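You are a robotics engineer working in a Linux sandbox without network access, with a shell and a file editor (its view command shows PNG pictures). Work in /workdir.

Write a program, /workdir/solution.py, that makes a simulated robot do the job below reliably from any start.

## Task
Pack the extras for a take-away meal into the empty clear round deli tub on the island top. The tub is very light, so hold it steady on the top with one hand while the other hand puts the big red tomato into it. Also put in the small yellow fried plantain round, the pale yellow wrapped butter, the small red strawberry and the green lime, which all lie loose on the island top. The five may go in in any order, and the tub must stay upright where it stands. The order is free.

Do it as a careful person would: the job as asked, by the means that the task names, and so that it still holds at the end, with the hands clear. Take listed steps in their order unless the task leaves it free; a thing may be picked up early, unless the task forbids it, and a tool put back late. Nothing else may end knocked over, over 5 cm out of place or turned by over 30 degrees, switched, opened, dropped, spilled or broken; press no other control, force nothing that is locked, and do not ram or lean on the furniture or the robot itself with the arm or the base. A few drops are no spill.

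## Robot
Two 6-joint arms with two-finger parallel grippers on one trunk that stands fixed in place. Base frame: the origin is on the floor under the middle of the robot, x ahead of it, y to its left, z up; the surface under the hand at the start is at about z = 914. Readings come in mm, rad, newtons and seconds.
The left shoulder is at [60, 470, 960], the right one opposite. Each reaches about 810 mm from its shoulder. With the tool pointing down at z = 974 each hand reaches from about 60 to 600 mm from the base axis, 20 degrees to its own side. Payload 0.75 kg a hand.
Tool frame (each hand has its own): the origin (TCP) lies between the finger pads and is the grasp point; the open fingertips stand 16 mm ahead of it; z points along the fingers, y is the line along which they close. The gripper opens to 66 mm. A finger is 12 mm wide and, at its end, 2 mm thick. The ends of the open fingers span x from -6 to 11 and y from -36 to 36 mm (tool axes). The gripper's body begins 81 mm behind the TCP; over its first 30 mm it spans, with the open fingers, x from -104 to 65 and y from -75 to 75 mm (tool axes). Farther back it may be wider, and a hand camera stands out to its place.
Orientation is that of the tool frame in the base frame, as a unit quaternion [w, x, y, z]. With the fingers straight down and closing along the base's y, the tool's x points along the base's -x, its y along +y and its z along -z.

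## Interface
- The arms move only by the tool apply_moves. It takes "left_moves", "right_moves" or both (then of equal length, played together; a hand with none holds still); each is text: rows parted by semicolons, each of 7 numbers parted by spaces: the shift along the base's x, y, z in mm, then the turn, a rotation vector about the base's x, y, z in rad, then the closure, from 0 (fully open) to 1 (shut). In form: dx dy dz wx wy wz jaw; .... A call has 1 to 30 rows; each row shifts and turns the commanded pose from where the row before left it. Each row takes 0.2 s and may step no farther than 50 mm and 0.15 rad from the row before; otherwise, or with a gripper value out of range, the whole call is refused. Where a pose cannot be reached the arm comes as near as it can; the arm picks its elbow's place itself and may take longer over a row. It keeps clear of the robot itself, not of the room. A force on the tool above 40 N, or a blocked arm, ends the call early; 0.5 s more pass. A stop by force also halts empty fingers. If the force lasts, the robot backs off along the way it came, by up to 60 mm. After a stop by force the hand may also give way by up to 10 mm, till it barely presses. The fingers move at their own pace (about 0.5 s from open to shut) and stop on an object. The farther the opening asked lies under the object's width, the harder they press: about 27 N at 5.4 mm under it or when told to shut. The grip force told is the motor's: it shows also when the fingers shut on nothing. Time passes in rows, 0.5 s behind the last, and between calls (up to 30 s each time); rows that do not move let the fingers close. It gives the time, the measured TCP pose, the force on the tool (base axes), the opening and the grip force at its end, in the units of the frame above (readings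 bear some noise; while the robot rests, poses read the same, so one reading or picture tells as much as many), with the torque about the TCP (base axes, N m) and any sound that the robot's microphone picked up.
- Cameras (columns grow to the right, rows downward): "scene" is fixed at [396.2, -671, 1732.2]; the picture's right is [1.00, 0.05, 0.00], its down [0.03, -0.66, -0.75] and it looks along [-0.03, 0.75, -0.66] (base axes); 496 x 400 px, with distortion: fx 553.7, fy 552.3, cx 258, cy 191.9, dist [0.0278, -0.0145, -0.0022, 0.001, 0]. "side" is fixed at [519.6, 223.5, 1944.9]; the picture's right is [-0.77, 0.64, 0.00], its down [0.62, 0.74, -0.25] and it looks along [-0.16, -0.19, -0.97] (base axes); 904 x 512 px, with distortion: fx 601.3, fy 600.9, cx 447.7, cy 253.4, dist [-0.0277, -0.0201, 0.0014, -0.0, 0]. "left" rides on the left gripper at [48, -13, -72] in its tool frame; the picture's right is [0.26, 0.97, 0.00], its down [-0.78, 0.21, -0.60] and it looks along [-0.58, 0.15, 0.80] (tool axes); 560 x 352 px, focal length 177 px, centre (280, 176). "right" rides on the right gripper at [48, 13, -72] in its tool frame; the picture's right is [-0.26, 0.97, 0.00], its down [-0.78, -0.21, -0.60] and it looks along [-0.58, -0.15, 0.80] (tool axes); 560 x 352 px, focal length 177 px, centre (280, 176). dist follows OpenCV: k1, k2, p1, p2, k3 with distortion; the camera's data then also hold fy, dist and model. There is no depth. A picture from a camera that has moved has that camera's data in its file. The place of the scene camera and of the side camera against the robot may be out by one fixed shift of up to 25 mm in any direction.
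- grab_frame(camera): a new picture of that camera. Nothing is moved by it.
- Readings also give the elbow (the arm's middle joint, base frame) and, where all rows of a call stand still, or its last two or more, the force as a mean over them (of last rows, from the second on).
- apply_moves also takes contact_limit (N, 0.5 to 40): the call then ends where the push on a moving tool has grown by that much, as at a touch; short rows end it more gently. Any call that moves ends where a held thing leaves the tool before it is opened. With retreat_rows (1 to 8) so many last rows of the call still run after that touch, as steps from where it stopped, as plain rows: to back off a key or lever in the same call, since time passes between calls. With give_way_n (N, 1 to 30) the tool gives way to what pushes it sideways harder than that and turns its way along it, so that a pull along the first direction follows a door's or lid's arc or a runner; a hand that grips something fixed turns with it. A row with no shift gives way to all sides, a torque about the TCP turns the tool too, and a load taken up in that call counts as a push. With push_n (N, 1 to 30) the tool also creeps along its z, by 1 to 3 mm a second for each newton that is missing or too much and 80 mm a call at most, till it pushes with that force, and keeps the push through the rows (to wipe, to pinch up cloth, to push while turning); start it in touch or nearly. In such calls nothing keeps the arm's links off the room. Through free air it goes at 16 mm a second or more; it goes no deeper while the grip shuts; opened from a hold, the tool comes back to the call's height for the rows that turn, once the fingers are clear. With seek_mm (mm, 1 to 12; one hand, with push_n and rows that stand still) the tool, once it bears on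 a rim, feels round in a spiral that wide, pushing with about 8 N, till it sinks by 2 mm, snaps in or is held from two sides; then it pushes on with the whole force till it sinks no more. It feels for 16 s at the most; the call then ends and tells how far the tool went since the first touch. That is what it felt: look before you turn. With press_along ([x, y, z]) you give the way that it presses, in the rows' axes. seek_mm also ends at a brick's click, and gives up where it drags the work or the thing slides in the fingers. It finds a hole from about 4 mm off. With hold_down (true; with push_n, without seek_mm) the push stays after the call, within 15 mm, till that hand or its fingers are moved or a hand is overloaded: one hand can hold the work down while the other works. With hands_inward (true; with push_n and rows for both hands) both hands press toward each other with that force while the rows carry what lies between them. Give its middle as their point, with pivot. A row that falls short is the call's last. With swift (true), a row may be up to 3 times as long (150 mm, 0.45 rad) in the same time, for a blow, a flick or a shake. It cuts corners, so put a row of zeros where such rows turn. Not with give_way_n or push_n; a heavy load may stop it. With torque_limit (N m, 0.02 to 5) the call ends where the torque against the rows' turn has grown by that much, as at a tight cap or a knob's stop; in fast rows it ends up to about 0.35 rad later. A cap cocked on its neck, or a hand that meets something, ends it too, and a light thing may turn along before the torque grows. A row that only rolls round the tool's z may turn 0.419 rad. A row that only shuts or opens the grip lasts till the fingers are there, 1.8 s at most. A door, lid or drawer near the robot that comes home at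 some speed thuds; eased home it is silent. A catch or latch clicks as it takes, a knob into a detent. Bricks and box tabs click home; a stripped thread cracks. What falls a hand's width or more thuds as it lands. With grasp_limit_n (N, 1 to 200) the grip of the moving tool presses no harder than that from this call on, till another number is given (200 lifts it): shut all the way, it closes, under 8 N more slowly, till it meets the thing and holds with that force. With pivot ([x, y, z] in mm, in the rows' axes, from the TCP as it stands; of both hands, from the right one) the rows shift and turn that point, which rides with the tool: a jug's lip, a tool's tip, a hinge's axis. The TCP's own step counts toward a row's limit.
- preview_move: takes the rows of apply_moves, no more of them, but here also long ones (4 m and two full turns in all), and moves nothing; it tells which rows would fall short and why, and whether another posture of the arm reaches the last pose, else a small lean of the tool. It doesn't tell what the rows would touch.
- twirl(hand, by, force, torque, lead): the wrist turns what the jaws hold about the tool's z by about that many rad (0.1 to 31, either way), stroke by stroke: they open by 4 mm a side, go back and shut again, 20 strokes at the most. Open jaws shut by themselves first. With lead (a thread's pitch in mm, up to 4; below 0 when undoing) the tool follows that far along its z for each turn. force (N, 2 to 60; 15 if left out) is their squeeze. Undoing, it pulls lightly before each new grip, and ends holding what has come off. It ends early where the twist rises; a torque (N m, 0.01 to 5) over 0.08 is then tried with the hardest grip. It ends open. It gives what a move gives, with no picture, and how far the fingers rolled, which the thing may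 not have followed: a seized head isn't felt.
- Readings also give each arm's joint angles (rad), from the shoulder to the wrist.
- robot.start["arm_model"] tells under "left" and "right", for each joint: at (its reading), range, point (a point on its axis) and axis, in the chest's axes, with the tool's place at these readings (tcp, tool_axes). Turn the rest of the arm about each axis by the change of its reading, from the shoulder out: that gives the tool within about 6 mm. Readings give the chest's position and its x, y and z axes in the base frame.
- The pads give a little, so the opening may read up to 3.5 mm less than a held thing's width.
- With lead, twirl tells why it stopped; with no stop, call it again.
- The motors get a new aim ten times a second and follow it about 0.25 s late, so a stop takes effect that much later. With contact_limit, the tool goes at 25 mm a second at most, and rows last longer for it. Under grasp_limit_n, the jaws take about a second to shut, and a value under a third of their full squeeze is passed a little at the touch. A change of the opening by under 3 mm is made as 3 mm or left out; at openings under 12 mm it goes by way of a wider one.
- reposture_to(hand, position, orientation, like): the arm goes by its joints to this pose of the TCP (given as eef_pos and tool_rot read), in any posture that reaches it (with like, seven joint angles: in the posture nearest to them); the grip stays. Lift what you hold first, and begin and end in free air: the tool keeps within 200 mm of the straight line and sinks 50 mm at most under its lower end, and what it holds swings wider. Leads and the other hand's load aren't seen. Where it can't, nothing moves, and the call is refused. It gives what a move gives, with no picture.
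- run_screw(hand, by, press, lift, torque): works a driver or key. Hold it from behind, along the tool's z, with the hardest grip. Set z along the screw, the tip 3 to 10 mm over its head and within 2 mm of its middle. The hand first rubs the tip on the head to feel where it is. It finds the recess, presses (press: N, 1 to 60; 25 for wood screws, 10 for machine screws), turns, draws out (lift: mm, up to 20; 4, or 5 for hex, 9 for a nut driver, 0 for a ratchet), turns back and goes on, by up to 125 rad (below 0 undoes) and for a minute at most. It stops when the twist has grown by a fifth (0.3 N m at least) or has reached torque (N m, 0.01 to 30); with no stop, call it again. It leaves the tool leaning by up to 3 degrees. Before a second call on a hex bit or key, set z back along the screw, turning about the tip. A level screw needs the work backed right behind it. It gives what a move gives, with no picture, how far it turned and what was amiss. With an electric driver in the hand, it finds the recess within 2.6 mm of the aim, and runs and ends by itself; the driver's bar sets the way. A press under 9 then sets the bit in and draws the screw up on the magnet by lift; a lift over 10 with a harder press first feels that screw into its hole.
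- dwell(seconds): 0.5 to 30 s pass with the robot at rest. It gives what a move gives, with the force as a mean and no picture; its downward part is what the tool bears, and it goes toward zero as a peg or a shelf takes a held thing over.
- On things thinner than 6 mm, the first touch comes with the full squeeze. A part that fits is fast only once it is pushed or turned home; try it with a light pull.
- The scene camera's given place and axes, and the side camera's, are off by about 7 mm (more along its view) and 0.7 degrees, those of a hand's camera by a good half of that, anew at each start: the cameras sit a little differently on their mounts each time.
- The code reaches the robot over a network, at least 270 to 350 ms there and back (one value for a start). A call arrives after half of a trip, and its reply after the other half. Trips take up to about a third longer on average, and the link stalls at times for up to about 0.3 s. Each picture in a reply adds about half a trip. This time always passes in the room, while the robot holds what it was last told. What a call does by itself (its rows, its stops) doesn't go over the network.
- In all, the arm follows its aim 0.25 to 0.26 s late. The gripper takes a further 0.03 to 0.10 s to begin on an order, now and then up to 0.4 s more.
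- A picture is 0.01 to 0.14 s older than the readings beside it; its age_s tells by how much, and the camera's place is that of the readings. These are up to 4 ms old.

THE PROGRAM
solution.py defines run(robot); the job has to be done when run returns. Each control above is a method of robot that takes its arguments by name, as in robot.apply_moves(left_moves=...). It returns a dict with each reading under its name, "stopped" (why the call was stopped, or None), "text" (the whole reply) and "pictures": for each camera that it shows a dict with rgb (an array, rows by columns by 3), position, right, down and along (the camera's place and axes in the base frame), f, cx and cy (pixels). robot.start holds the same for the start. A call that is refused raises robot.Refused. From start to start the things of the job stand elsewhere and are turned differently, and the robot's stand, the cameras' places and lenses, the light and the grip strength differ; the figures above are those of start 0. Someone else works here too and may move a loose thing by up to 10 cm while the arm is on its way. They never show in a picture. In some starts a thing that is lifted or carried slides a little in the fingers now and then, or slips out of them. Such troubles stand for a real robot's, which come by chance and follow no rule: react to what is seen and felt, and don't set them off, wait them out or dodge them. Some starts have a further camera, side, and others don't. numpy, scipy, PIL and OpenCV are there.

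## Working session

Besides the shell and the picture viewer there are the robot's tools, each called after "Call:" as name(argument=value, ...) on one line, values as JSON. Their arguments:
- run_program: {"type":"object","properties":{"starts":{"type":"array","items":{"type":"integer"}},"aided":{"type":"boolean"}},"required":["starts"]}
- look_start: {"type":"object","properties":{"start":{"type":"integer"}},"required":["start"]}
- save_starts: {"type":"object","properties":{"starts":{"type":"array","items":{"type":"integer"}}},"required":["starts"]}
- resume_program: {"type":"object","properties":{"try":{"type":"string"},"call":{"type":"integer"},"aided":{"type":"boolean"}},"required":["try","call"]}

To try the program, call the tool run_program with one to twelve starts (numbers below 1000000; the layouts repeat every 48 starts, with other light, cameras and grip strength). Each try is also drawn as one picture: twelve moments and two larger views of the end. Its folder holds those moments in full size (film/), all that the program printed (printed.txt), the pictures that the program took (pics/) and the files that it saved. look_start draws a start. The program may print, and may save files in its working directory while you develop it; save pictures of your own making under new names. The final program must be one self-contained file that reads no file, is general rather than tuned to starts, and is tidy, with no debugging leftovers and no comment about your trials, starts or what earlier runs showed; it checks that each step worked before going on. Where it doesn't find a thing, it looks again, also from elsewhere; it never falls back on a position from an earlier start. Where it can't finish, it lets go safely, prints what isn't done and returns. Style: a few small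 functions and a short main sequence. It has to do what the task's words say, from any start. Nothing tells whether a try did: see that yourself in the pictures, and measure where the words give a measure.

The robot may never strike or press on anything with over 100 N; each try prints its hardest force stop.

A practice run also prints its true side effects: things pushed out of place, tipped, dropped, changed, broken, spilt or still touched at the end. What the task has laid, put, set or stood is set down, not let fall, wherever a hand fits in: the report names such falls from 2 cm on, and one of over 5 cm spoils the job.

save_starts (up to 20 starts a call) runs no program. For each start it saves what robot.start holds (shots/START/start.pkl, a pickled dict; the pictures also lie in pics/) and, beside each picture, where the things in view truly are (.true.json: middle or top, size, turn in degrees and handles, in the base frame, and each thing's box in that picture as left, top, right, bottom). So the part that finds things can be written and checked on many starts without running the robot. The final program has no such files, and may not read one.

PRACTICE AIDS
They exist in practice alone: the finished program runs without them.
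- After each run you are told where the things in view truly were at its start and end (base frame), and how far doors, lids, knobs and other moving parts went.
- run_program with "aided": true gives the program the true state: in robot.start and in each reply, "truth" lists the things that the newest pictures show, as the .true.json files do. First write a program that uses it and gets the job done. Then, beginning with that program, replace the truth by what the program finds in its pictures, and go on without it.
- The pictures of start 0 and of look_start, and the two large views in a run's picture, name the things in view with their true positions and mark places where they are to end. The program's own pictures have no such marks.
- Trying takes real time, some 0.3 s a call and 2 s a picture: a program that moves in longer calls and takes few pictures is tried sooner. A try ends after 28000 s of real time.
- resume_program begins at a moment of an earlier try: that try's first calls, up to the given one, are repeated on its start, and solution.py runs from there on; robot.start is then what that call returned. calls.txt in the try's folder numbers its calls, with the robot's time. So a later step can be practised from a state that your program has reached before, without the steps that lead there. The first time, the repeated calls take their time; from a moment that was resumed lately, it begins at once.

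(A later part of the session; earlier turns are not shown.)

```bash
cd /workdir; cat dev/core.py
```

```text
import itertools

import cv2
import numpy as np
from scipy.optimize import least_squares
from scipy.spatial.transform import Rotation

TOP = 914.0                                   # height of the island top
MAP_X, MAP_Y, MAP_ROWS, MAP_COLS = 150, -650, 700, 1300   # the map: 1 mm a cell, rows along x
UP = np.array([0.0, 0.0, 1.0])
REACH, WRIST = 578, 200                       # shoulder to wrist at the most, wrist to TCP
FLOOR, RIM = TOP + 5, TOP + 78                # the tub
FOOT_RADIUS, RIM_RADIUS, WALL = 44, 55, 3     # its outline and the thickness of its wall
ON_TOP = np.array([15, 15, 1, 0.1, 0.1, 3])   # doubt in the place (mm) and turn (rad) of a food
IN_TUB = np.array([12, 12, 12, 0.4, 0.4, 0.4])
TALLEST = TOP + 62                            # no loose food stands higher
HOPELESS = 30                                 # a plan that costs more is not tried


class Setback(Exception):
    """A step did not work."""


# ---------------------------------------------------------------- geometry

def turn(vector):
    return Rotation.from_rotvec(vector).as_matrix()


def turn_of(matrix):
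    return Rotation.from_matrix(matrix).as_rotvec()


def pose(place, axes):
    result = np.zeros(np.shape(axes)[:-2] + (4, 4))
    result[..., :3, :3], result[..., :3, 3], result[..., 3, 3] = axes, place, 1
    return result


def raised(frame, height):
    return pose(frame[..., :3, 3] + np.multiply.outer(height, UP), frame[..., :3, :3])


def apart(frame, other):
    return np.linalg.norm(frame[:2, 3] - other[:2, 3])


def placed(frame, points):
    return points @ np.swapaxes(frame[..., :3, :3], -1, -2) + frame[..., None, :3, 3]


def tool_axes(angles):
    """Fingers down, yawed by the third angle and leaned toward x and y by the first two."""
    angles = np.asarray(angles, float)
    return turn(angles[..., [1, 0, 2]] * [1, -1, 0]) @ turn(angles * UP) * [-1, 1, -1]


def tool_angles(axes):
    lean = axes[:2, 2] / np.sinc(np.arccos(np.clip(-axes[2, 2], -1, 1)) / np.pi)
    side = turn([-lean[1], lean[0], 0]) @ axes[:, 1]
    return np.r_[lean, np.arctan2(-side[0], side[1])]


def yaw_of(frames):
    return np.arctan2(-frames[:, 0, 1], frames[:, 1, 1])


def circle(count):
    angles = 2 * np.pi * np.arange(count) / count
    return np.c_[np.cos(angles), np.sin(angles)]


def search(cost, low, high):
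    """The values between these bounds with the least cost, and that cost."""
    random, low, high = np.random.default_rng(0), np.array(low, float), np.array(high, float)
    tries = random.uniform(low, high, (8, 300, len(low)))
    costs = np.concatenate([cost(batch) for batch in tries])
    best, least = np.vstack(tries)[costs.argsort()[:24]], np.sort(costs)[:24]
    for spread in np.geomspace(0.08, 0.004, 24):
        tries = np.clip(best + spread * (high - low) * random.normal(size=(10, *best.shape)), low, high)
        costs = np.vstack([cost(np.vstack(tries)).reshape(10, -1), least])
        best, least = np.concatenate([tries, best[None]])[costs.argmin(0), np.arange(24)], costs.min(0)
    return best[least.argmin()], least.min()


# ---------------------------------------------------------------- pictures

def blurred(image, mask, sigma):
    return cv2.GaussianBlur(image * mask, (0, 0), sigma) / (cv2.GaussianBlur(mask, (0, 0), sigma) + 1e-4)


class View:
    """A picture, its camera's pose and what each pixel shows."""

    def __init__(self, picture):
        self.lens = np.array([[picture["f"], 0, picture["cx"] - 0.5],
                              [0, picture.get("fy", picture["f"]), picture["cy"] - 0.5], [0, 0, 1]])
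        self.rgb = cv2.undistort(np.ascontiguousarray(picture["rgb"]), self.lens,
                                 np.array(picture.get("dist", [0] * 5), float))
        axes = turn(turn_of(np.c_[picture["right"], picture["down"], picture["along"]]))
        self.pose = pose(picture["position"], axes)
        soft = cv2.GaussianBlur(self.rgb.astype(np.float32), (0, 0), 0.9)
        level = soft.mean(2)
        low, high = np.percentile(level[level > 0.5 * np.percentile(level, 95)], [30, 80])
        white = np.median(soft[(level >= low) & (level <= high)], 0)
        self.light, self.a, self.b = cv2.split(cv2.cvtColor(np.minimum(0.75 * soft / white, 1), cv2.COLOR_RGB2LAB))
        self.chroma = np.hypot(self.a, self.b)
        self.hue = np.degrees(np.arctan2(self.b, self.a))
        self.dark = cv2.morphologyEx(np.uint8((self.light < 42) & (self.chroma < 14)), cv2.MORPH_OPEN, np.ones((5, 5)))
        coloured = cv2.morphologyEx(np.uint8((self.chroma > 13) | (self.b - self.a > 7)), cv2.MORPH_OPEN, np.ones((3, 3)))
        self.stone = 1 - cv2.dilate(self.dark | coloured, np.ones((7, 7)))
        self.grey = np.log(self.rgb.astype(np.float32).mean(2) + 8)

    def pixels(self, points):
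        seen = (points - self.pose[:3, 3]) @ self.pose[:3, :3] @ self.lens.T
        return seen[..., :2] / np.maximum(seen[..., 2:], 1e-3)

    def rays(self, pixels):
        rays = np.c_[pixels, np.ones(len(pixels))] @ np.linalg.inv(self.lens).T @ self.pose[:3, :3].T
        return rays / np.linalg.norm(rays, axis=1)[:, None]

    def ground(self, pixels, height=TOP):
        rays = self.rays(pixels)
        return self.pose[:3, 3] + rays * (height - self.pose[2, 3]) / rays[:, 2:]

    def flat(self, step=1):
        """The picture laid onto the top as map cells, and a weight for each cell."""
        x, y = np.ogrid[MAP_X:MAP_X + MAP_ROWS:step, MAP_Y:MAP_Y + MAP_COLS:step]
        eye, axes = self.pose[:3, 3], self.pose[:3, :3]
        warp = self.lens @ axes.T @ np.c_[[0, step, 0], [step, 0, 0], [MAP_X, MAP_Y, TOP] - eye]
        grey, stone = (cv2.warpPerspective(image, warp, (y.size, x.size), flags=cv2.INTER_LINEAR | cv2.WARP_INVERSE_MAP)
                       for image in (self.grey, self.stone))
        depth = (x - eye[0]) * axes[0, 2] + (y - eye[1]) * axes[1, 2] + (TOP - eye[2]) * axes[2, 2]
        grain = depth ** 2 / self.lens[0, 0] / (eye[2] - TOP)
        usable = (depth > 10) & (grain < 5) & (np.hypot(x - eye[0], y - eye[1]) < 3 * (eye[2] - TOP))
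        return grey, np.float32(stone * usable / np.maximum(grain, 1.5) ** 2)


def match_patches(image, mask, reference, known, half, reach, stride):
    """Cells of the image and where their patches lie in the reference."""
    size = 2 * half + 1
    enough = (cv2.blur(mask, (size, size)) > 0.8) & (cv2.blur(known, (size, size)) > 0.5)
    padded = np.pad(reference, reach)
    pairs = []
    for i, j in np.argwhere(enough[half:-half:stride, half:-half:stride]) * stride:
        fit = cv2.matchTemplate(padded[i:i + size + 2 * reach, j:j + size + 2 * reach],
                                image[i:i + size, j:j + size], cv2.TM_CCORR_NORMED)
        _, best, _, (u, v) = cv2.minMaxLoc(fit)
        if best > 0.55 and 0 < u < 2 * reach and 0 < v < 2 * reach:
            before, after = fit[[v - 1, v], [u, u - 1]], fit[[v + 1, v], [u, u + 1]]
            peak = np.array([v, u]) + (after - before) / (2 * (2 * best - after - before) + 1e-9)
            pairs.append([[i, j], [i, j] + peak - reach])
    return np.reshape(pairs, (-1, 2, 2)) + half


def nudged(frame, change):
    return pose(frame[:3, 3] + change[:3], turn(change[3:] / 200) @ frame[:3, :3])


class TopMap:
    """The veins of the stone top, by which any picture of it can be placed."""

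    def __init__(self):
        self.total = np.zeros((MAP_ROWS, MAP_COLS), np.float32)
        self.weight = np.zeros((MAP_ROWS, MAP_COLS), np.float32)
        self.bare = np.zeros((MAP_ROWS, MAP_COLS), np.uint8)

    def add(self, view):
        grey, weight = view.flat()
        mask = np.float32(weight > 0)
        weight = weight * cv2.blur(mask, (15, 15)) ** 4
        self.total += weight * (grey - blurred(grey, mask, 25))
        self.weight += weight
        self.known = np.float32(self.weight > 0)
        self.grey = self.total / (self.weight + 1e-9)
        self.veins = (blurred(self.grey, self.known, 1.2) - blurred(self.grey, self.known, 6)) * self.known

    def place(self, view, doubt=90):
        """Correct the view's pose; gives its matched pixels and their places, or None."""
        guess = view.pose
        for step, half, reach, stride, slack in ((2, 12, doubt // 2, 8, 5.0), (1, 18, 10, 16, 1.5), (1, 16, 4, 14, 1.0)):
            grey, weight = view.flat(step)
            mask = np.float32(weight > 0)
            veins = (blurred(grey, mask, max(1.2 / step, 0.9)) - blurred(grey, mask, 6 / step)) * mask
            reference = cv2.resize(self.veins, None, fx=1 / step, fy=1 / step, interpolation=cv2.INTER_AREA)
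            pairs = match_patches(veins, mask, reference, self.known[::step, ::step], half, reach, stride)
            pairs = step * pairs + [MAP_X, MAP_Y]
            agree = cv2.findHomography(pairs[:, 0], pairs[:, 1], cv2.RANSAC, slack)[1] if len(pairs) > 11 else None
            if agree is None or agree.sum() < (12 if step > 1 else 30):
                view.pose = guess
                return None
            seen, places = np.insert(pairs[agree.ravel() > 0], 2, TOP, axis=2).transpose(1, 0, 2)
            pixels, before = view.pixels(seen), view.pose

            def misfit(change):
                view.pose = nudged(before, change)
                return np.r_[(view.ground(pixels) - places)[:, :2].ravel(), change / 40]

            misfit(least_squares(misfit, np.zeros(6), loss="soft_l1", f_scale=0.5).x)
        for i, j in np.int32(places[:, :2] - [MAP_X, MAP_Y]):
            self.bare[i - 15:i + 15, j - 15:j + 15] = 1
        return pixels, places


def adjust(scene, views, matches, read_places):
    """Fit the scene camera's pose so that the hand views agree with it and with the arms' readings."""
    pairs = [(pixels[::1 + len(pixels) // 120], scene.pixels(places[::1 + len(pixels) // 120]))
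             for pixels, places in matches]
    cameras = [scene, *views]
    before = [camera.pose for camera in cameras]

    def misfit(changes):
        for camera, frame, change in zip(cameras, before, changes.reshape(-1, 6)):
            camera.pose = nudged(frame, change)
        return np.concatenate([(view.pixels(scene.ground(other)) - own).ravel()
                               for view, (own, other) in zip(views, pairs)]
                              + [(view.pose[:3, 3] - place) / 8 for view, place in zip(views, read_places)]
                              + [changes[:3] / 40])

    misfit(least_squares(misfit, np.zeros(6 * len(cameras)), loss="soft_l1").x)


# ---------------------------------------------------------------- arms

class Arm:
    """One arm: its kinematics, the lag of its soft joints and where its hand truly is."""

    JOINTS = [0, 1, 3, 4, 5, 6]
    SAG = np.array([0, 48, 35, 0, -80, 0]) * 1e-6         # rad for each mm of lever
    FRICTION = np.array([3, 3, 7, 3.7, 5.5, 3.5]) * 1e-3  # rad
    LOAD_FRICTION = np.array([0, 30, 9, 0, 0, 0]) * 1e-6  # rad for each mm of lever

    def __init__(self, robot, side):
        self.robot, self.side = robot, side
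        model, chest = robot.start["arm_model"][side], np.array(robot.start["chest position"])
        self.home, self.limits, self.points, self.axes = (
            np.array(model[key])[self.JOINTS] for key in ("at", "range", "point", "axis"))
        self.points = self.points + chest
        self.shoulder = self.points[1]
        self.home_pose = pose(model["tcp"] + chest, turn(turn_of(np.transpose(model["tool_axes"]))))
        self.slack = np.zeros(6)       # for each joint, the side from which its friction is taken up
        self.jaw, self.force = 0.0, 5
        self.error = np.eye(4)         # the true pose against the one read
        self.outward = np.sign(self.shoulder[1])
        self.load = self.grip = None   # the food in the hand, and its frame in tool axes
        self.note(robot.start)
        first = View(robot.start["pictures"][side])
        self.mount = np.linalg.inv(self.read) @ first.pose
        self.brightest = first.rgb.max(2)
        self.fit_mount(first)

    def note(self, reply):
        axes = Rotation.from_quat(np.roll(reply[self.side + "_tool_rot"], -1)).as_matrix()
        self.read = pose(reply[self.side + "_eef_pos"], axes)
        self.joints = self.solve(self.read, np.array(reply[self.side + "_joint angles"])[self.JOINTS])
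        self.width = reply[self.side + "_gripper_width"]

    def true(self, frame):
        return pose(frame[..., :3, 3] + self.error[:3, 3], frame[..., :3, :3] @ self.error[:3, :3])

    def as_read(self, frame):
        return pose(frame[..., :3, 3] - self.error[:3, 3], frame[..., :3, :3] @ self.error[:3, :3].T)

    @property
    def pose(self):
        return self.true(self.read)

    def forward(self, joints):
        frame, axes, points = np.eye(4), [], []
        for spin, axis, point in zip(turn(self.axes * (joints - self.home)[:, None]), self.axes, self.points):
            axes.append(frame[:3, :3] @ axis)
            points.append(frame[:3, :3] @ point + frame[:3, 3])
            frame = frame @ pose(point - spin @ point, spin)
        frame = frame @ self.home_pose
        return frame, np.vstack([np.cross(axes, frame[:3, 3] - points).T, 200 * np.transpose(axes)])

    def solve(self, target, joints, fine=False):
        """The joint angles for a pose. Fine moves leave the shoulder still and lean the tool a little instead."""
        weights = np.repeat([1, 0.15 if fine else 1], 3)
        for _ in range(40):
            frame, jacobian = self.forward(joints)
            miss = weights * np.r_[target[:3, 3] - frame[:3, 3], 200 * turn_of(target[:3, :3] @ frame[:3, :3].T)]
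            jacobian = weights[:, None] * jacobian * [1, not fine, 1, 1, 1, 1]
            step = np.linalg.solve(jacobian.T @ jacobian + 4 * np.eye(6), jacobian.T @ miss)
            joints = np.clip(joints + step * 0.3 / max(np.abs(step).max(), 0.3), *self.limits.T)
            if np.abs(step).max() < 1e-4:
                break
        return joints

    def lag(self, joints):
        """How far each joint sags under its command, and how far its friction lets it trail."""
        lever = self.forward(joints)[1][2]
        return self.SAG * lever, self.FRICTION + self.LOAD_FRICTION * np.abs(lever)

    def aim(self, joints):
        """The command that leaves the soft joints at these angles."""
        sag, band = self.lag(joints)
        return self.forward(joints + sag + self.slack * band)[0]

    def strain(self, frames):
        """How far poses lie beyond the arm's reach or its wrist's easy range; 0 within them."""
        frames = self.as_read(frames)
        wrist = frames[:, :3, 3] - WRIST * frames[:, :3, 2] - self.shoulder
        span = np.linalg.norm(wrist, axis=1)
        side = np.cross(UP, wrist) / np.hypot(*wrist.T[:2])[:, None]
        forearm = (turn(side * np.arccos(np.minimum(span / 606, 1))[:, None]) @ wrist[..., None])[..., 0] / span[:, None]
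        hinge = np.cross(forearm, frames[:, :3, 2])
        bend = np.arccos(np.clip((forearm * frames[:, :3, 2]).sum(1), -1, 1))
        twist = np.arctan2((hinge * np.cross(forearm, side)).sum(1), (hinge * side).sum(1))
        roll = np.arctan2((hinge * frames[:, :3, 0]).sum(1), (hinge * frames[:, :3, 1]).sum(1))
        roll += 2 * np.pi * np.round((np.arctan2(wrist[:, 1], wrist[:, 0]) - yaw_of(frames) - roll) / (2 * np.pi))
        beyond = np.maximum([0.35 - bend, bend - 2.1, np.abs(twist) - 1.3, np.abs(roll) - 2.8], 0)
        return np.maximum(span - REACH, 0) + np.maximum(220 - span, 0) + 100 * beyond.sum(0)

    def within_reach(self, frame):
        """The pose, leaned away from the shoulder as far as the arm's length asks."""
        place, axes = self.as_read(frame)[:3, 3], self.as_read(frame)[:3, :3]
        span, spin = np.linalg.norm(place - self.shoulder), np.cross(axes[:, 2], place - self.shoulder)
        allowed = np.arccos(np.clip((span ** 2 + WRIST ** 2 - (REACH + 2) ** 2) / (2 * WRIST * span), -1, 1))
        excess = max(np.arccos(axes[:, 2] @ (place - self.shoulder) / span) - allowed, 0)
        return self.true(pose(place, turn(excess * spin / np.linalg.norm(spin)) @ axes))

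    def path(self, end, pace):
        ends = np.array([np.r_[frame[:3, 3], tool_angles(frame[:3, :3])] for frame in (self.pose, end)])
        change = ends[1] - ends[0]
        steps = np.linspace(*ends, 2 + int(max(np.linalg.norm(change[:3]) / pace, np.linalg.norm(change[3:]) / 0.1)))
        return [self.within_reach(frame) for frame in pose(steps[1:, :3], tool_axes(steps[1:, 3:]))]

    def rows(self, target, pace, fine):
        joints, aims = self.joints, [self.aim(self.joints)]
        for frame in self.path(target, pace):
            before, joints = joints, self.solve(self.as_read(frame), joints, fine)
            self.slack = np.clip(self.slack + (joints - before) / 0.003, -1, 1) * [1, not fine, 1, 1, 1, 1]
            aims.append(self.aim(joints))
        return [np.r_[aim[:3, 3] - last[:3, 3], turn_of(aim[:3, :3] @ last[:3, :3].T)] for last, aim in zip(aims, aims[1:])]

    def move(self, target, pace=30, fine=False):
        """Go straight to a pose, by so many mm a row. Friction alone can stop a stretched arm; it then goes on."""
        for _ in range(4):
            stopped = self.send(self.rows(target, pace, fine))
            if not stopped:
                return
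            if np.linalg.norm(self.read[:3] @ [0, 0, -WRIST, 1] - self.shoulder) < 530:
                break
        raise Setback(stopped)

    def rise(self, height, **options):
        if height > 2:
            self.move(raised(self.pose, height), **options)

    def hover(self, target, height=28):
        """Come to a place above a pose from which fine moves reach it."""
        above = self.solve(self.as_read(raised(target, height)), self.solve(self.as_read(target), self.joints), True)
        self.move(self.true(self.forward(above)[0]), 20)

    def lower(self, target):
        """Come down on a pose in fine steps, or on what stands in the way; gives the height that is left."""
        left, pressed = self.pose[2, 3] - target[2, 3], 0
        for _ in range(7):
            if pressed > 12 or left < 2.5 and apart(self.pose, target) < 2.5:
                break
            before, asked = left, max(left - 9, 0) * (left > 11)
            self.move(raised(target, asked), 7, True)
            left = self.pose[2, 3] - target[2, 3]
            pressed = max(left - asked, 0) + pressed * (before - left < 3)
        if pressed > 12:
            self.send([np.r_[(pressed - 8) * UP, 0, 0, 0]])
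        return left

    def send(self, rows, **options):
        """Play rows; gives why they were stopped, if they were."""
        lines = []
        for row in rows:
            parts = int(max(np.linalg.norm(row[:3]) / 49, np.linalg.norm(row[3:]) / 0.145)) + 1
            lines += [" ".join(f"{value:.5f}" for value in (*row / parts, self.jaw))] * parts
        for first in range(0, len(lines), 30):
            reply = self.robot.apply_moves(**{self.side + "_moves": ";".join(lines[first:first + 30])}, **options)
            self.note(reply)
            if reply["stopped"]:
                self.slack = np.clip(-np.divide(*self.lag(self.joints)), -1, 1)
                if "left the tool" in reply["stopped"]:
                    food, self.load = self.load, None
                    raise Setback(f"the {food.name if food else 'tub'} slipped from the fingers")
                return reply["stopped"]

    def open_to(self, width):
        self.jaw = float(np.clip(1 - width / 66, 0, 1))
        self.send([np.zeros(6)], grasp_limit_n=self.force)

    def fit_mount(self, view):
        """Place the camera on the hand by the corners of the open fingertips."""
        self.brightest = np.maximum(self.brightest, view.rgb.max(2))
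        near = np.sign(self.mount[1, 3])
        tips = np.array([[8, 33.5 * near, 16], [8, -33.5 * near, 16]])
        before, view.pose = view.pose, self.mount
        found = []
        for pixel, way in zip(view.pixels(tips), ([-near, -1], [0.3 * near, -1])):
            corner = np.int32(pixel) - 22
            patch = cv2.resize(self.brightest[corner[1]:corner[1] + 44, corner[0]:corner[0] + 44], None, fx=4, fy=4)
            _, labels, stats, _ = cv2.connectedComponentsWithStats(np.uint8(patch < np.mean(np.percentile(patch, [3, 70]))))
            finger = np.argwhere(labels == 1 + stats[1:, 4].argmax())[:, ::-1]
            found.append(corner + (finger[finger @ way > (finger @ way).max() - 1.5].mean(0) + 0.5) / 4 - 0.5)
        rays = view.rays(np.array(found))
        across = np.eye(3) - rays[:, :, None] * rays[:, None, :]
        self.mount = pose(np.linalg.solve(across.sum(0), np.einsum("nij,nj->i", across, tips)), self.mount[:3, :3])
        view.pose = before

    def snap(self):
        view = View(self.robot.grab_frame(camera=self.side)["pictures"][self.side])
        if self.width > 65.5:
            self.fit_mount(view)
        view.pose = self.pose @ self.mount
        return view

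    def trust(self, view):
        hand = view.pose @ np.linalg.inv(self.mount)
        self.error = pose(hand[:3, 3] - self.read[:3, 3], self.read[:3, :3].T @ hand[:3, :3])
```

```bash
cd /workdir; cat dev/find.py
```

```text
# ---------------------------------------------------------------- finding things

def on_map(frame):
    return 0 < frame[0, 3] - MAP_X < MAP_ROWS and 0 < frame[1, 3] - MAP_Y < MAP_COLS


def over_tub(frame, tub):
    return np.linalg.norm(frame[:2, 3] - tub) < RIM_RADIUS - 8


class Food:
    """One of the five, as an ellipsoid of known size and colour."""

    def __init__(self, name, half, hues, chroma, depth, force):
        self.name, self.half, self.hues, self.chroma = name, np.array(half), hues, chroma
        self.in_hand = np.array([1.5, 0, depth])   # where its middle is held, in tool axes
        self.force = force                         # the grip that holds it without harm, N
        self.frame, self.packed, self.tries, self.lookalikes = None, False, 0, []

    def mask(self, view):
        own = (view.hue > self.hues[0]) & (view.hue < self.hues[1]) & (view.chroma > self.chroma)
        return cv2.morphologyEx(np.uint8(own), cv2.MORPH_OPEN, np.ones((3, 3)))

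    def offness(self, frame, view, rays):
        """How far rays pass from the middle; 1 is on the outline."""
        rays = rays @ frame[:3, :3] / self.half
        eye = (view.pose[:3, 3] - frame[:3, 3]) @ frame[:3, :3] / self.half
        along = np.minimum(rays @ eye, 0)
        return np.sqrt(np.maximum(eye @ eye - along ** 2 / (rays ** 2).sum(-1), 0))

    def agreement(self, frame, views):
        """Near 1 where the views show its colour inside this outline and none around it."""
        total = weight = 0.0
        for view in views:
            pixels = np.argwhere(view.dark[::3, ::3] == 0) * 3
            off, own = self.offness(frame, view, view.rays(pixels[:, ::-1])), self.mask(view)[tuple(pixels.T)]
            inside, around = own[off < 0.75], own[(off > 1.25) & (off < 1.6)]
            if len(inside) > 1 and len(around) > 1:
                share = min(np.sqrt(len(inside) / 20), 1)
                total, weight = total + share * (inside.mean() - around.mean()), weight + share
        return total / (weight + 0.1 * len(views))

    def sightings(self, views, tub):
        """Frames on the top or in the tub that fit a patch of its colour, each with its agreement."""
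        for view in views:
            _, _, stats, middles = cv2.connectedComponentsWithStats(self.mask(view))
            for (area, middle), height in itertools.product(zip(stats[1:, 4], middles[1:]), (0, 20, 40, 60)):
                frame = pose(view.ground(middle[None], TOP + self.half[2] + height)[0], np.eye(3))
                sight = frame[:3, 3] - view.pose[:3, 3]
                depth = max(sight @ view.pose[:3, 2], 0)
                radius = np.sqrt(area / np.pi * depth ** 3 / np.linalg.norm(sight)) / view.lens[0, 0]
                beside = on_map(frame) and np.linalg.norm(frame[:2, 3] - tub) > FOOT_RADIUS + self.half[0] - 4
                if (0.7 < radius / self.half.mean() < 1.35 and (over_tub(frame, tub) or beside and not height)
                        and all(apart(frame, other) > 40 for other in self.lookalikes)):
                    yield frame, self.agreement(frame, views)

    def note_lookalikes(self, views, tub):
        """Remember other things of its colour and size, so as never to take one of them for it."""
        self.lookalikes = [frame for frame, agreement in self.sightings(views, tub)
                           if agreement > 0.45 and apart(frame, self.frame) > 130 and not over_tub(frame, tub)]

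    def strayed(self, views, tub):
        return any(agreement > 0.6 and not over_tub(frame, tub) for frame, agreement in self.sightings(views, tub))

    def find(self, views, tub):
        """Find it anew, or where it was last; gives whether the views show it."""
        frame, around = self.frame, tub if self.frame is None else self.frame[:2, 3]
        found, agreement = max(self.sightings(views, tub), default=(None, 0),
                               key=lambda seen: seen[1] - np.linalg.norm(seen[0][:2, 3] - around) / 2000)
        if agreement > (0.4 if frame is None else max(self.agreement(frame, views) + 0.15, 0.4)):
            frame = found if frame is None else pose(found[:3, 3], frame[:3, :3])
        if frame is not None and over_tub(frame, tub):
            frame = self.fit(frame, views, IN_TUB)
        elif frame is not None:
            frame = self.fit(raised(frame, TOP + self.half[2] - frame[2, 3]), views, ON_TOP)
        seen = frame is not None and self.agreement(frame, views) > 0.33
        if seen or not self.packed:
            self.frame, self.packed = frame if seen else None, seen and over_tub(frame, tub)
        return seen

    def outline(self, frame, view):
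        """Rays along the edge of its patch of colour, and which of them have bare stone beside them."""
        _, labels = cv2.connectedComponents(self.mask(view))
        pixels = np.argwhere(labels)
        votes = labels[tuple(pixels[self.offness(frame, view, view.rays(pixels[:, ::-1])) < 1].T)]
        if len(votes) < 12:
            return np.zeros((0, 3)), np.zeros(0, bool)
        patch = np.uint8(labels == np.bincount(votes).argmax())
        edge = cv2.findContours(patch, cv2.RETR_EXTERNAL, cv2.CHAIN_APPROX_NONE)[0][0][::2, 0]
        hiding = (view.dark > 0) | (view.chroma > 13) & (cv2.dilate(patch, np.ones((7, 7))) == 0)
        hiding = cv2.dilate(np.uint8(hiding), np.ones((9, 9)), borderValue=1)
        return view.rays(edge), hiding[edge[:, 1], edge[:, 0]] == 0

    def fit(self, frame, views, doubt):
        """Shift and turn the ellipsoid, by about the doubt in mm and rad, onto its outlines."""
        outlines = [(view, *self.outline(frame, view)) for view in views]

        def moved(change):
            return pose(frame[:3, 3] + change[:3], turn(change[3:]) @ frame[:3, :3])

        def misfit(change):
            parts = [change / doubt]
            for view, rays, free in outlines:
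                miss = (self.offness(moved(change), view, rays) - 1) * self.half.mean()
                parts.append(np.arcsinh(np.where(free, miss, np.maximum(miss, 0)) / 1.5) * np.sqrt(8 / (len(miss) + 10)))
            return np.concatenate(parts)

        fits = [least_squares(misfit, np.r_[np.zeros(5), yaw * doubt[5] / 3], x_scale=doubt) for yaw in (-0.8, 0.8)]
        return moved(min(fits, key=lambda fit: fit.cost).x)


def menu():
    """The five in the order of packing."""
    return [Food("strawberry", (12.5, 12.5, 12.5), (10, 60), 20, depth=8, force=5),
            Food("tomato", (29, 29, 25), (10, 60), 20, depth=11, force=8),
            Food("butter", (24, 36, 28), (88, 113), 7, depth=1, force=10),
            Food("lime", (21.5, 23.5, 20), (113, 145), 18, depth=8, force=8),
            Food("plantain", (19.5, 19.5, 15), (60, 93), 12, depth=9, force=7)]


def tub_evidence(view, top):
    """For each map cell, how well a tub standing there explains where the view differs from the map."""
    grey, weight = view.flat()
    mask = np.float32((weight > 0) & (top.known > 0))
    rest = blurred(grey - top.grey, mask, 1.5)
    sure = cv2.erode(mask, np.ones((5, 5))) / (1 + (cv2.GaussianBlur(top.veins ** 2, (0, 0), 2) / 0.04 ** 2))
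    slopes = np.dstack(np.gradient(rest)) * sure[..., None]
    eye = view.pose[:3, 3] - [MAP_X, MAP_Y, TOP]
    evidence = np.zeros((MAP_ROWS, MAP_COLS), np.float32)
    for radius, height in ((RIM_RADIUS, RIM - TOP), (FOOT_RADIUS, 0)):
        grow = eye[2] / (eye[2] - height)
        warp = np.array([[grow, 0, eye[1] * (1 - grow)], [0, grow, eye[0] * (1 - grow)]])
        level = cv2.warpAffine(slopes, warp, (MAP_COLS, MAP_ROWS), flags=cv2.INTER_LINEAR | cv2.WARP_INVERSE_MAP)
        level = np.pad(np.clip(level, -0.012, 0.012), ((60, 60), (60, 60), (0, 0)))
        for arc in circle(80).reshape(10, 8, 2):
            edge = 0
            for way in np.float32(arc):
                i, j = np.int32(np.round(60 + radius * way))
                edge = edge + level[i:i + MAP_ROWS, j:j + MAP_COLS, 0] * way[0] + level[i:i + MAP_ROWS, j:j + MAP_COLS, 1] * way[1]
            evidence += np.maximum(edge, -0.5 * edge) / 0.04
    return evidence - cv2.blur(evidence, (25, 25))
```

```bash
cd /workdir; cat dev/plan.py
```

```text
# ---------------------------------------------------------------- planning

BODY = np.array([[[-30, -75, -98], [30, 75, -68]], [[-30, -30, -240], [30, 30, -98]],
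                 [[-104, -30, -131], [-30, 30, -90]], [[30, -35, -88], [65, 35, -62]]])   # boxes in tool axes
FINGER = np.array([[[-9, 0, 1], [11, 9, 16]], [[-16, 0, -18], [16, 17, 1]], [[-27, 0, -68], [28, 25, -18]]])
TIPS = np.array([[x, y, 16] for x in (-4, 7) for y in (-35, 35)])


def edges(box):
    lines = [np.linspace(low, high, 2 + (high - low) // 8) for low, high in box.T]
    points = np.stack(np.meshgrid(*lines), -1).reshape(-1, 3)
    return points[((points == box[0]) | (points == box[1])).sum(1) > 1]


def hand_points(width):
    """Points along the edges of the hand at this opening, in tool axes."""
    back = np.arange(0, 85, 4)
    fingers = [np.c_[x, side * (width / 2 + y), 16 - back] for side in (-1, 1) for y in (0 * back, 2 + 0.45 * back)
               for x in (np.maximum(-4 - 0.35 * back, -27), 0 * back, np.minimum(7 + 0.34 * back, 28))]
    return np.vstack(fingers + [edges(box) for box in BODY])


def skin(food, frame):
    """Points all over a food that lies at this frame."""
    up = np.linspace(-1, 1, 160)
    around = 2.4 * np.arange(160)
    return placed(frame, np.c_[np.c_[np.cos(around), np.sin(around)] * np.sqrt(1 - up ** 2)[:, None], up] * food.half)


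def relief(tub, foods):
    """For each map cell, the height of what stands there."""
    x, y = np.ogrid[MAP_X:MAP_X + MAP_ROWS, MAP_Y:MAP_Y + MAP_COLS]
    radii = [FOOT_RADIUS - WALL, RIM_RADIUS - WALL, RIM_RADIUS + 2, RIM_RADIUS + 2.1]
    heights = np.interp(np.hypot(x - tub[0], y - tub[1]), radii, [FLOOR, RIM, RIM, TOP])
    for food in foods:
        form = food.frame[:3, :3] / food.half ** 2 @ food.frame[:3, :3].T
        dx, dy = x - food.frame[0, 3], y - food.frame[1, 3]
        slant = form[2, 0] * dx + form[2, 1] * dy
        bulge = slant ** 2 - form[2, 2] * (form[0, 0] * dx ** 2 + 2 * form[0, 1] * dx * dy + form[1, 1] * dy ** 2 - 1)
        heights = np.maximum(heights, (bulge > 0) * (food.frame[2, 3] + (np.sqrt(np.abs(bulge)) - slant) / form[2, 2]))
    return np.float32(heights)


def widened(heights, margin):
    return cv2.dilate(heights, cv2.getStructuringElement(cv2.MORPH_ELLIPSE, (2 * margin + 1, 2 * margin + 1)))


def sunk(frames, points, heights):
    """For each pose, how deep the points that ride with it lie under the relief."""
    x, y, z = np.moveaxis(placed(frames, points), -1, 0)
    return (heights[np.int32(x - MAP_X + 0.5).clip(0, MAP_ROWS - 1), np.int32(y - MAP_Y + 0.5).clip(0, MAP_COLS - 1)] - z).max(-1)


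def crowding(frames, points, holds, width):
    """How deep the points at these poses, or on their way down to them, reach into the room of the holding hand."""
    finger = FINGER + [0, width / 2, 0] + [[-3], [3]]
    boxes = np.vstack([BODY + [[-14], [14]], finger, finger[:, ::-1] * [1, -1, 1]])
    x, y, z = np.concatenate([placed(np.float32(np.linalg.inv(holds) @ raised(frames, height)), np.float32(points[start::3]))
                              for start, height in enumerate((0, 25, 60))], axis=1).T.copy()
    inside = [np.minimum(np.minimum(half[0] - np.abs(x - middle[0]), half[1] - np.abs(y - middle[1])), half[2] - np.abs(z - middle[2])).max(0)
              for middle, half in zip(np.float32(boxes.mean(1)), np.float32(np.ptp(boxes, axis=1) / 2))]
    return np.maximum(inside, 0).sum(0)


def awkwardness(arm, frames, rise):
    """The cost of poses from which the hand has to rise so far."""
    yaw = np.abs(yaw_of(frames))
    return (5 * (arm.strain(frames) + arm.strain(raised(frames, rise))) + 200 * np.maximum(yaw - 2.7, 0)
            + 0.7 * yaw + 12 * (1 + frames[:, 2, 2]))


def near(frame, low, high):
    """Bounds narrowed to about the lean and yaw of a pose, if one is given."""
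    if frame is None:
        return low, high
    angles = tool_angles(frame[:3, :3])
    return np.r_[angles - [0.1, 0.1, 0.3], low[3:]], np.r_[angles + [0.1, 0.1, 0.3], high[3:]]


def plan_grasp(arm, food, heights, like=None):
    """A pose with the food just behind the fingertips, and its cost."""
    points, heights = hand_points(66), widened(heights, 7)

    def frames(values):
        axes = tool_axes(values)
        tool = pose(food.frame[:3, 3] - axes @ food.in_hand, axes)
        return raised(tool, np.maximum(TOP + 5 - placed(tool, TIPS)[..., 2].min(-1), 0))

    def cost(values):
        tool = frames(values)
        width = 2 * np.linalg.norm(tool[:, :3, 1] @ food.frame[:3, :3] * food.half, axis=1)
        return (awkwardness(arm, tool, 25) + 5 * np.maximum(sunk(tool, points, heights), 0)
                + 2 * (width - 2 * food.half[0]) * (food.half[1] > 1.1 * food.half[0]) + 30 * np.abs(tool[:, 2, 1]))

    values, least = search(cost, *near(like, [-0.3, -1, -2.7], [1, 1, 2.7]))
    return frames(values), least


class Lowering:
    """Rates the ways of lowering a held food into the tub; the lower it is let go, the better."""

    LOW, HIGH = [-0.6, -1, -2.7, -1, -1], [1, 1, 2.7, 1, 1]   # leans, yaw and the place in the tub

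    def __init__(self, arm, food, grip, tub, heights):
        self.arm, self.food, self.grip, self.tub = arm, food, grip, tub
        self.load, self.hand = skin(food, grip), hand_points(2 * np.linalg.norm(grip[1, :3] * food.half) + 5)
        self.heights, self.wide = heights, widened(heights, 2)

    def frames(self, values):
        """Poses as low as they go, and the gaps that are then left under the food."""
        axes = tool_axes(values[:, :3])
        place = values[:, 3:5] / np.maximum(np.hypot(*values.T[3:5]), 1)[:, None] * (RIM_RADIUS - 2 - self.food.half[0])
        tool = pose(np.c_[self.tub + place, np.zeros(len(values))] - axes @ self.grip[:3, 3], axes)
        resting = sunk(tool, self.load, self.heights)
        height = np.maximum(resting + 2, sunk(tool, self.hand, self.wide) + 1)
        return raised(tool, height), height - resting

    def cost(self, values, hold=None):
        tool, gap = self.frames(values)
        cost = (tool @ self.grip)[:, 2, 3] - FLOOR - 0.25 * gap + awkwardness(self.arm, tool, 25)
        cost += 8 * np.abs(np.hypot(*values.T[3:5]) - 0.9)
        if hold:
            cost += 5 * crowding(tool, np.vstack([self.hand, self.load]), *hold)
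        return cost

    def best(self, hold=None, like=None):
        """The pose at which to let go, the gap under the food, and the cost."""
        values, least = search(lambda values: self.cost(values, hold), *near(like, self.LOW, self.HIGH))
        tool, gap = self.frames(values[None])
        return tool[0], gap[0], least


def pinches(tub, values):
    """Poses that pinch the tub's wall, by bearing, lean along the wall, and side of the camera."""
    bearing, lean, flip = values.T
    outward = np.c_[np.cos(bearing), np.sin(bearing), 0 * bearing]
    along, up = np.cross(UP, outward), 0.99 * UP + 0.14 * outward
    ahead = np.sin(lean)[:, None] * along - np.cos(lean)[:, None] * up
    closing = np.cross(along, up) * np.where(flip > 0, -1, 1)[:, None] * np.where(lean > 0, -1, 1)[:, None]
    tip = np.r_[tub, RIM] + (RIM_RADIUS - 1.5) * outward - (3 + 7 * np.cos(lean) ** 2)[:, None] * up + 12 * np.sin(lean)[:, None] * along
    return pose(tip - 16 * ahead, np.stack([np.cross(closing, ahead), closing, ahead], -1))


def presses(tub, values):
    """Poses that lay the open fingers on the rim, by bearing and lean."""
    bearing, lean = values.T
    axes = tool_axes(np.c_[lean * np.cos(bearing), lean * np.sin(bearing), bearing])
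    touch = np.r_[tub, RIM] - 41 * np.c_[np.cos(bearing), np.sin(bearing), 0 * bearing]
    return pose(touch - axes @ [10, 0, 5], axes)


def plan_hold(holder, lowering):
    """A hold on the tub that leaves the other hand room: its pose and opening, and the cost of both hands."""
    body, heights, plans = np.vstack([edges(box) for box in BODY]), widened(lowering.heights, 6), []
    for poses, width, low, high, extra in ((pinches, 4, [-np.pi, -1.1, -1], [np.pi, 1.1, 0.5], 0), (presses, 66, [-1.6, 1.15], [1.6, 1.35], 25)):
        def cost(values):
            holds = poses(lowering.tub, values[:, 5:])
            return (lowering.cost(values, (holds, width)) + 5 * np.maximum(sunk(holds, body, heights) + 4, 0)
                    + 5 * holder.strain(holds) + 200 * np.maximum(np.abs(yaw_of(holds)) - 2.7, 0))

        values, least = search(cost, lowering.LOW + low, lowering.HIGH + high)
        plans.append(((poses(lowering.tub, values[None, 5:])[0], width), least + extra))
    return min(plans, key=lambda plan: plan[1])


def plan_look(arm, point):
    """A pose from which the hand's camera looks down on a point as steeply as the arm allows."""
    sight = np.array([-50, 0, 170])

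    def frames(values):
        axes = tool_axes(values)
        return pose(point - axes @ (arm.mount[:3, 3] + sight), axes)

    return frames(search(lambda values: awkwardness(arm, frames(values), 20) + 0.15 * (tool_axes(values) @ sight)[:, 2],
                         [-0.3, -1, -2], [1, 1, 2])[0])


def plan_handover(arm, partner, heights, bare):
    """A pose that sets the held food down on free top where the other hand reaches it."""
    room = cv2.distanceTransform(np.uint8((bare > 0) & (heights <= TOP)), cv2.DIST_L2, 5)
    points, load, heights = hand_points(66), skin(arm.load, arm.grip), np.maximum(widened(heights, 10), TOP)

    def frames(values):
        tool = pose(np.c_[values[:, :2], 0 * values[:, 0]], turn(values[:, 2:] * UP) @ arm.pose[:3, :3])
        return raised(tool, TOP + 2 - placed(tool, load)[..., 2].min(1))

    def cost(values):
        tool = frames(values)
        return (awkwardness(arm, tool, 25) + 5 * np.maximum(sunk(tool, points, heights), 0)
                + 0.5 * np.maximum(70 - room[tuple(np.int32(values[:, :2] - [MAP_X, MAP_Y]).T)], 0)
                + 0.15 * np.maximum(np.linalg.norm(values[:, :2] - partner.shoulder[:2], axis=1) - 560, 0))

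    return frames(search(cost, [280, -250, -1.5], [600, 250, 1.5])[0][None])[0]
```

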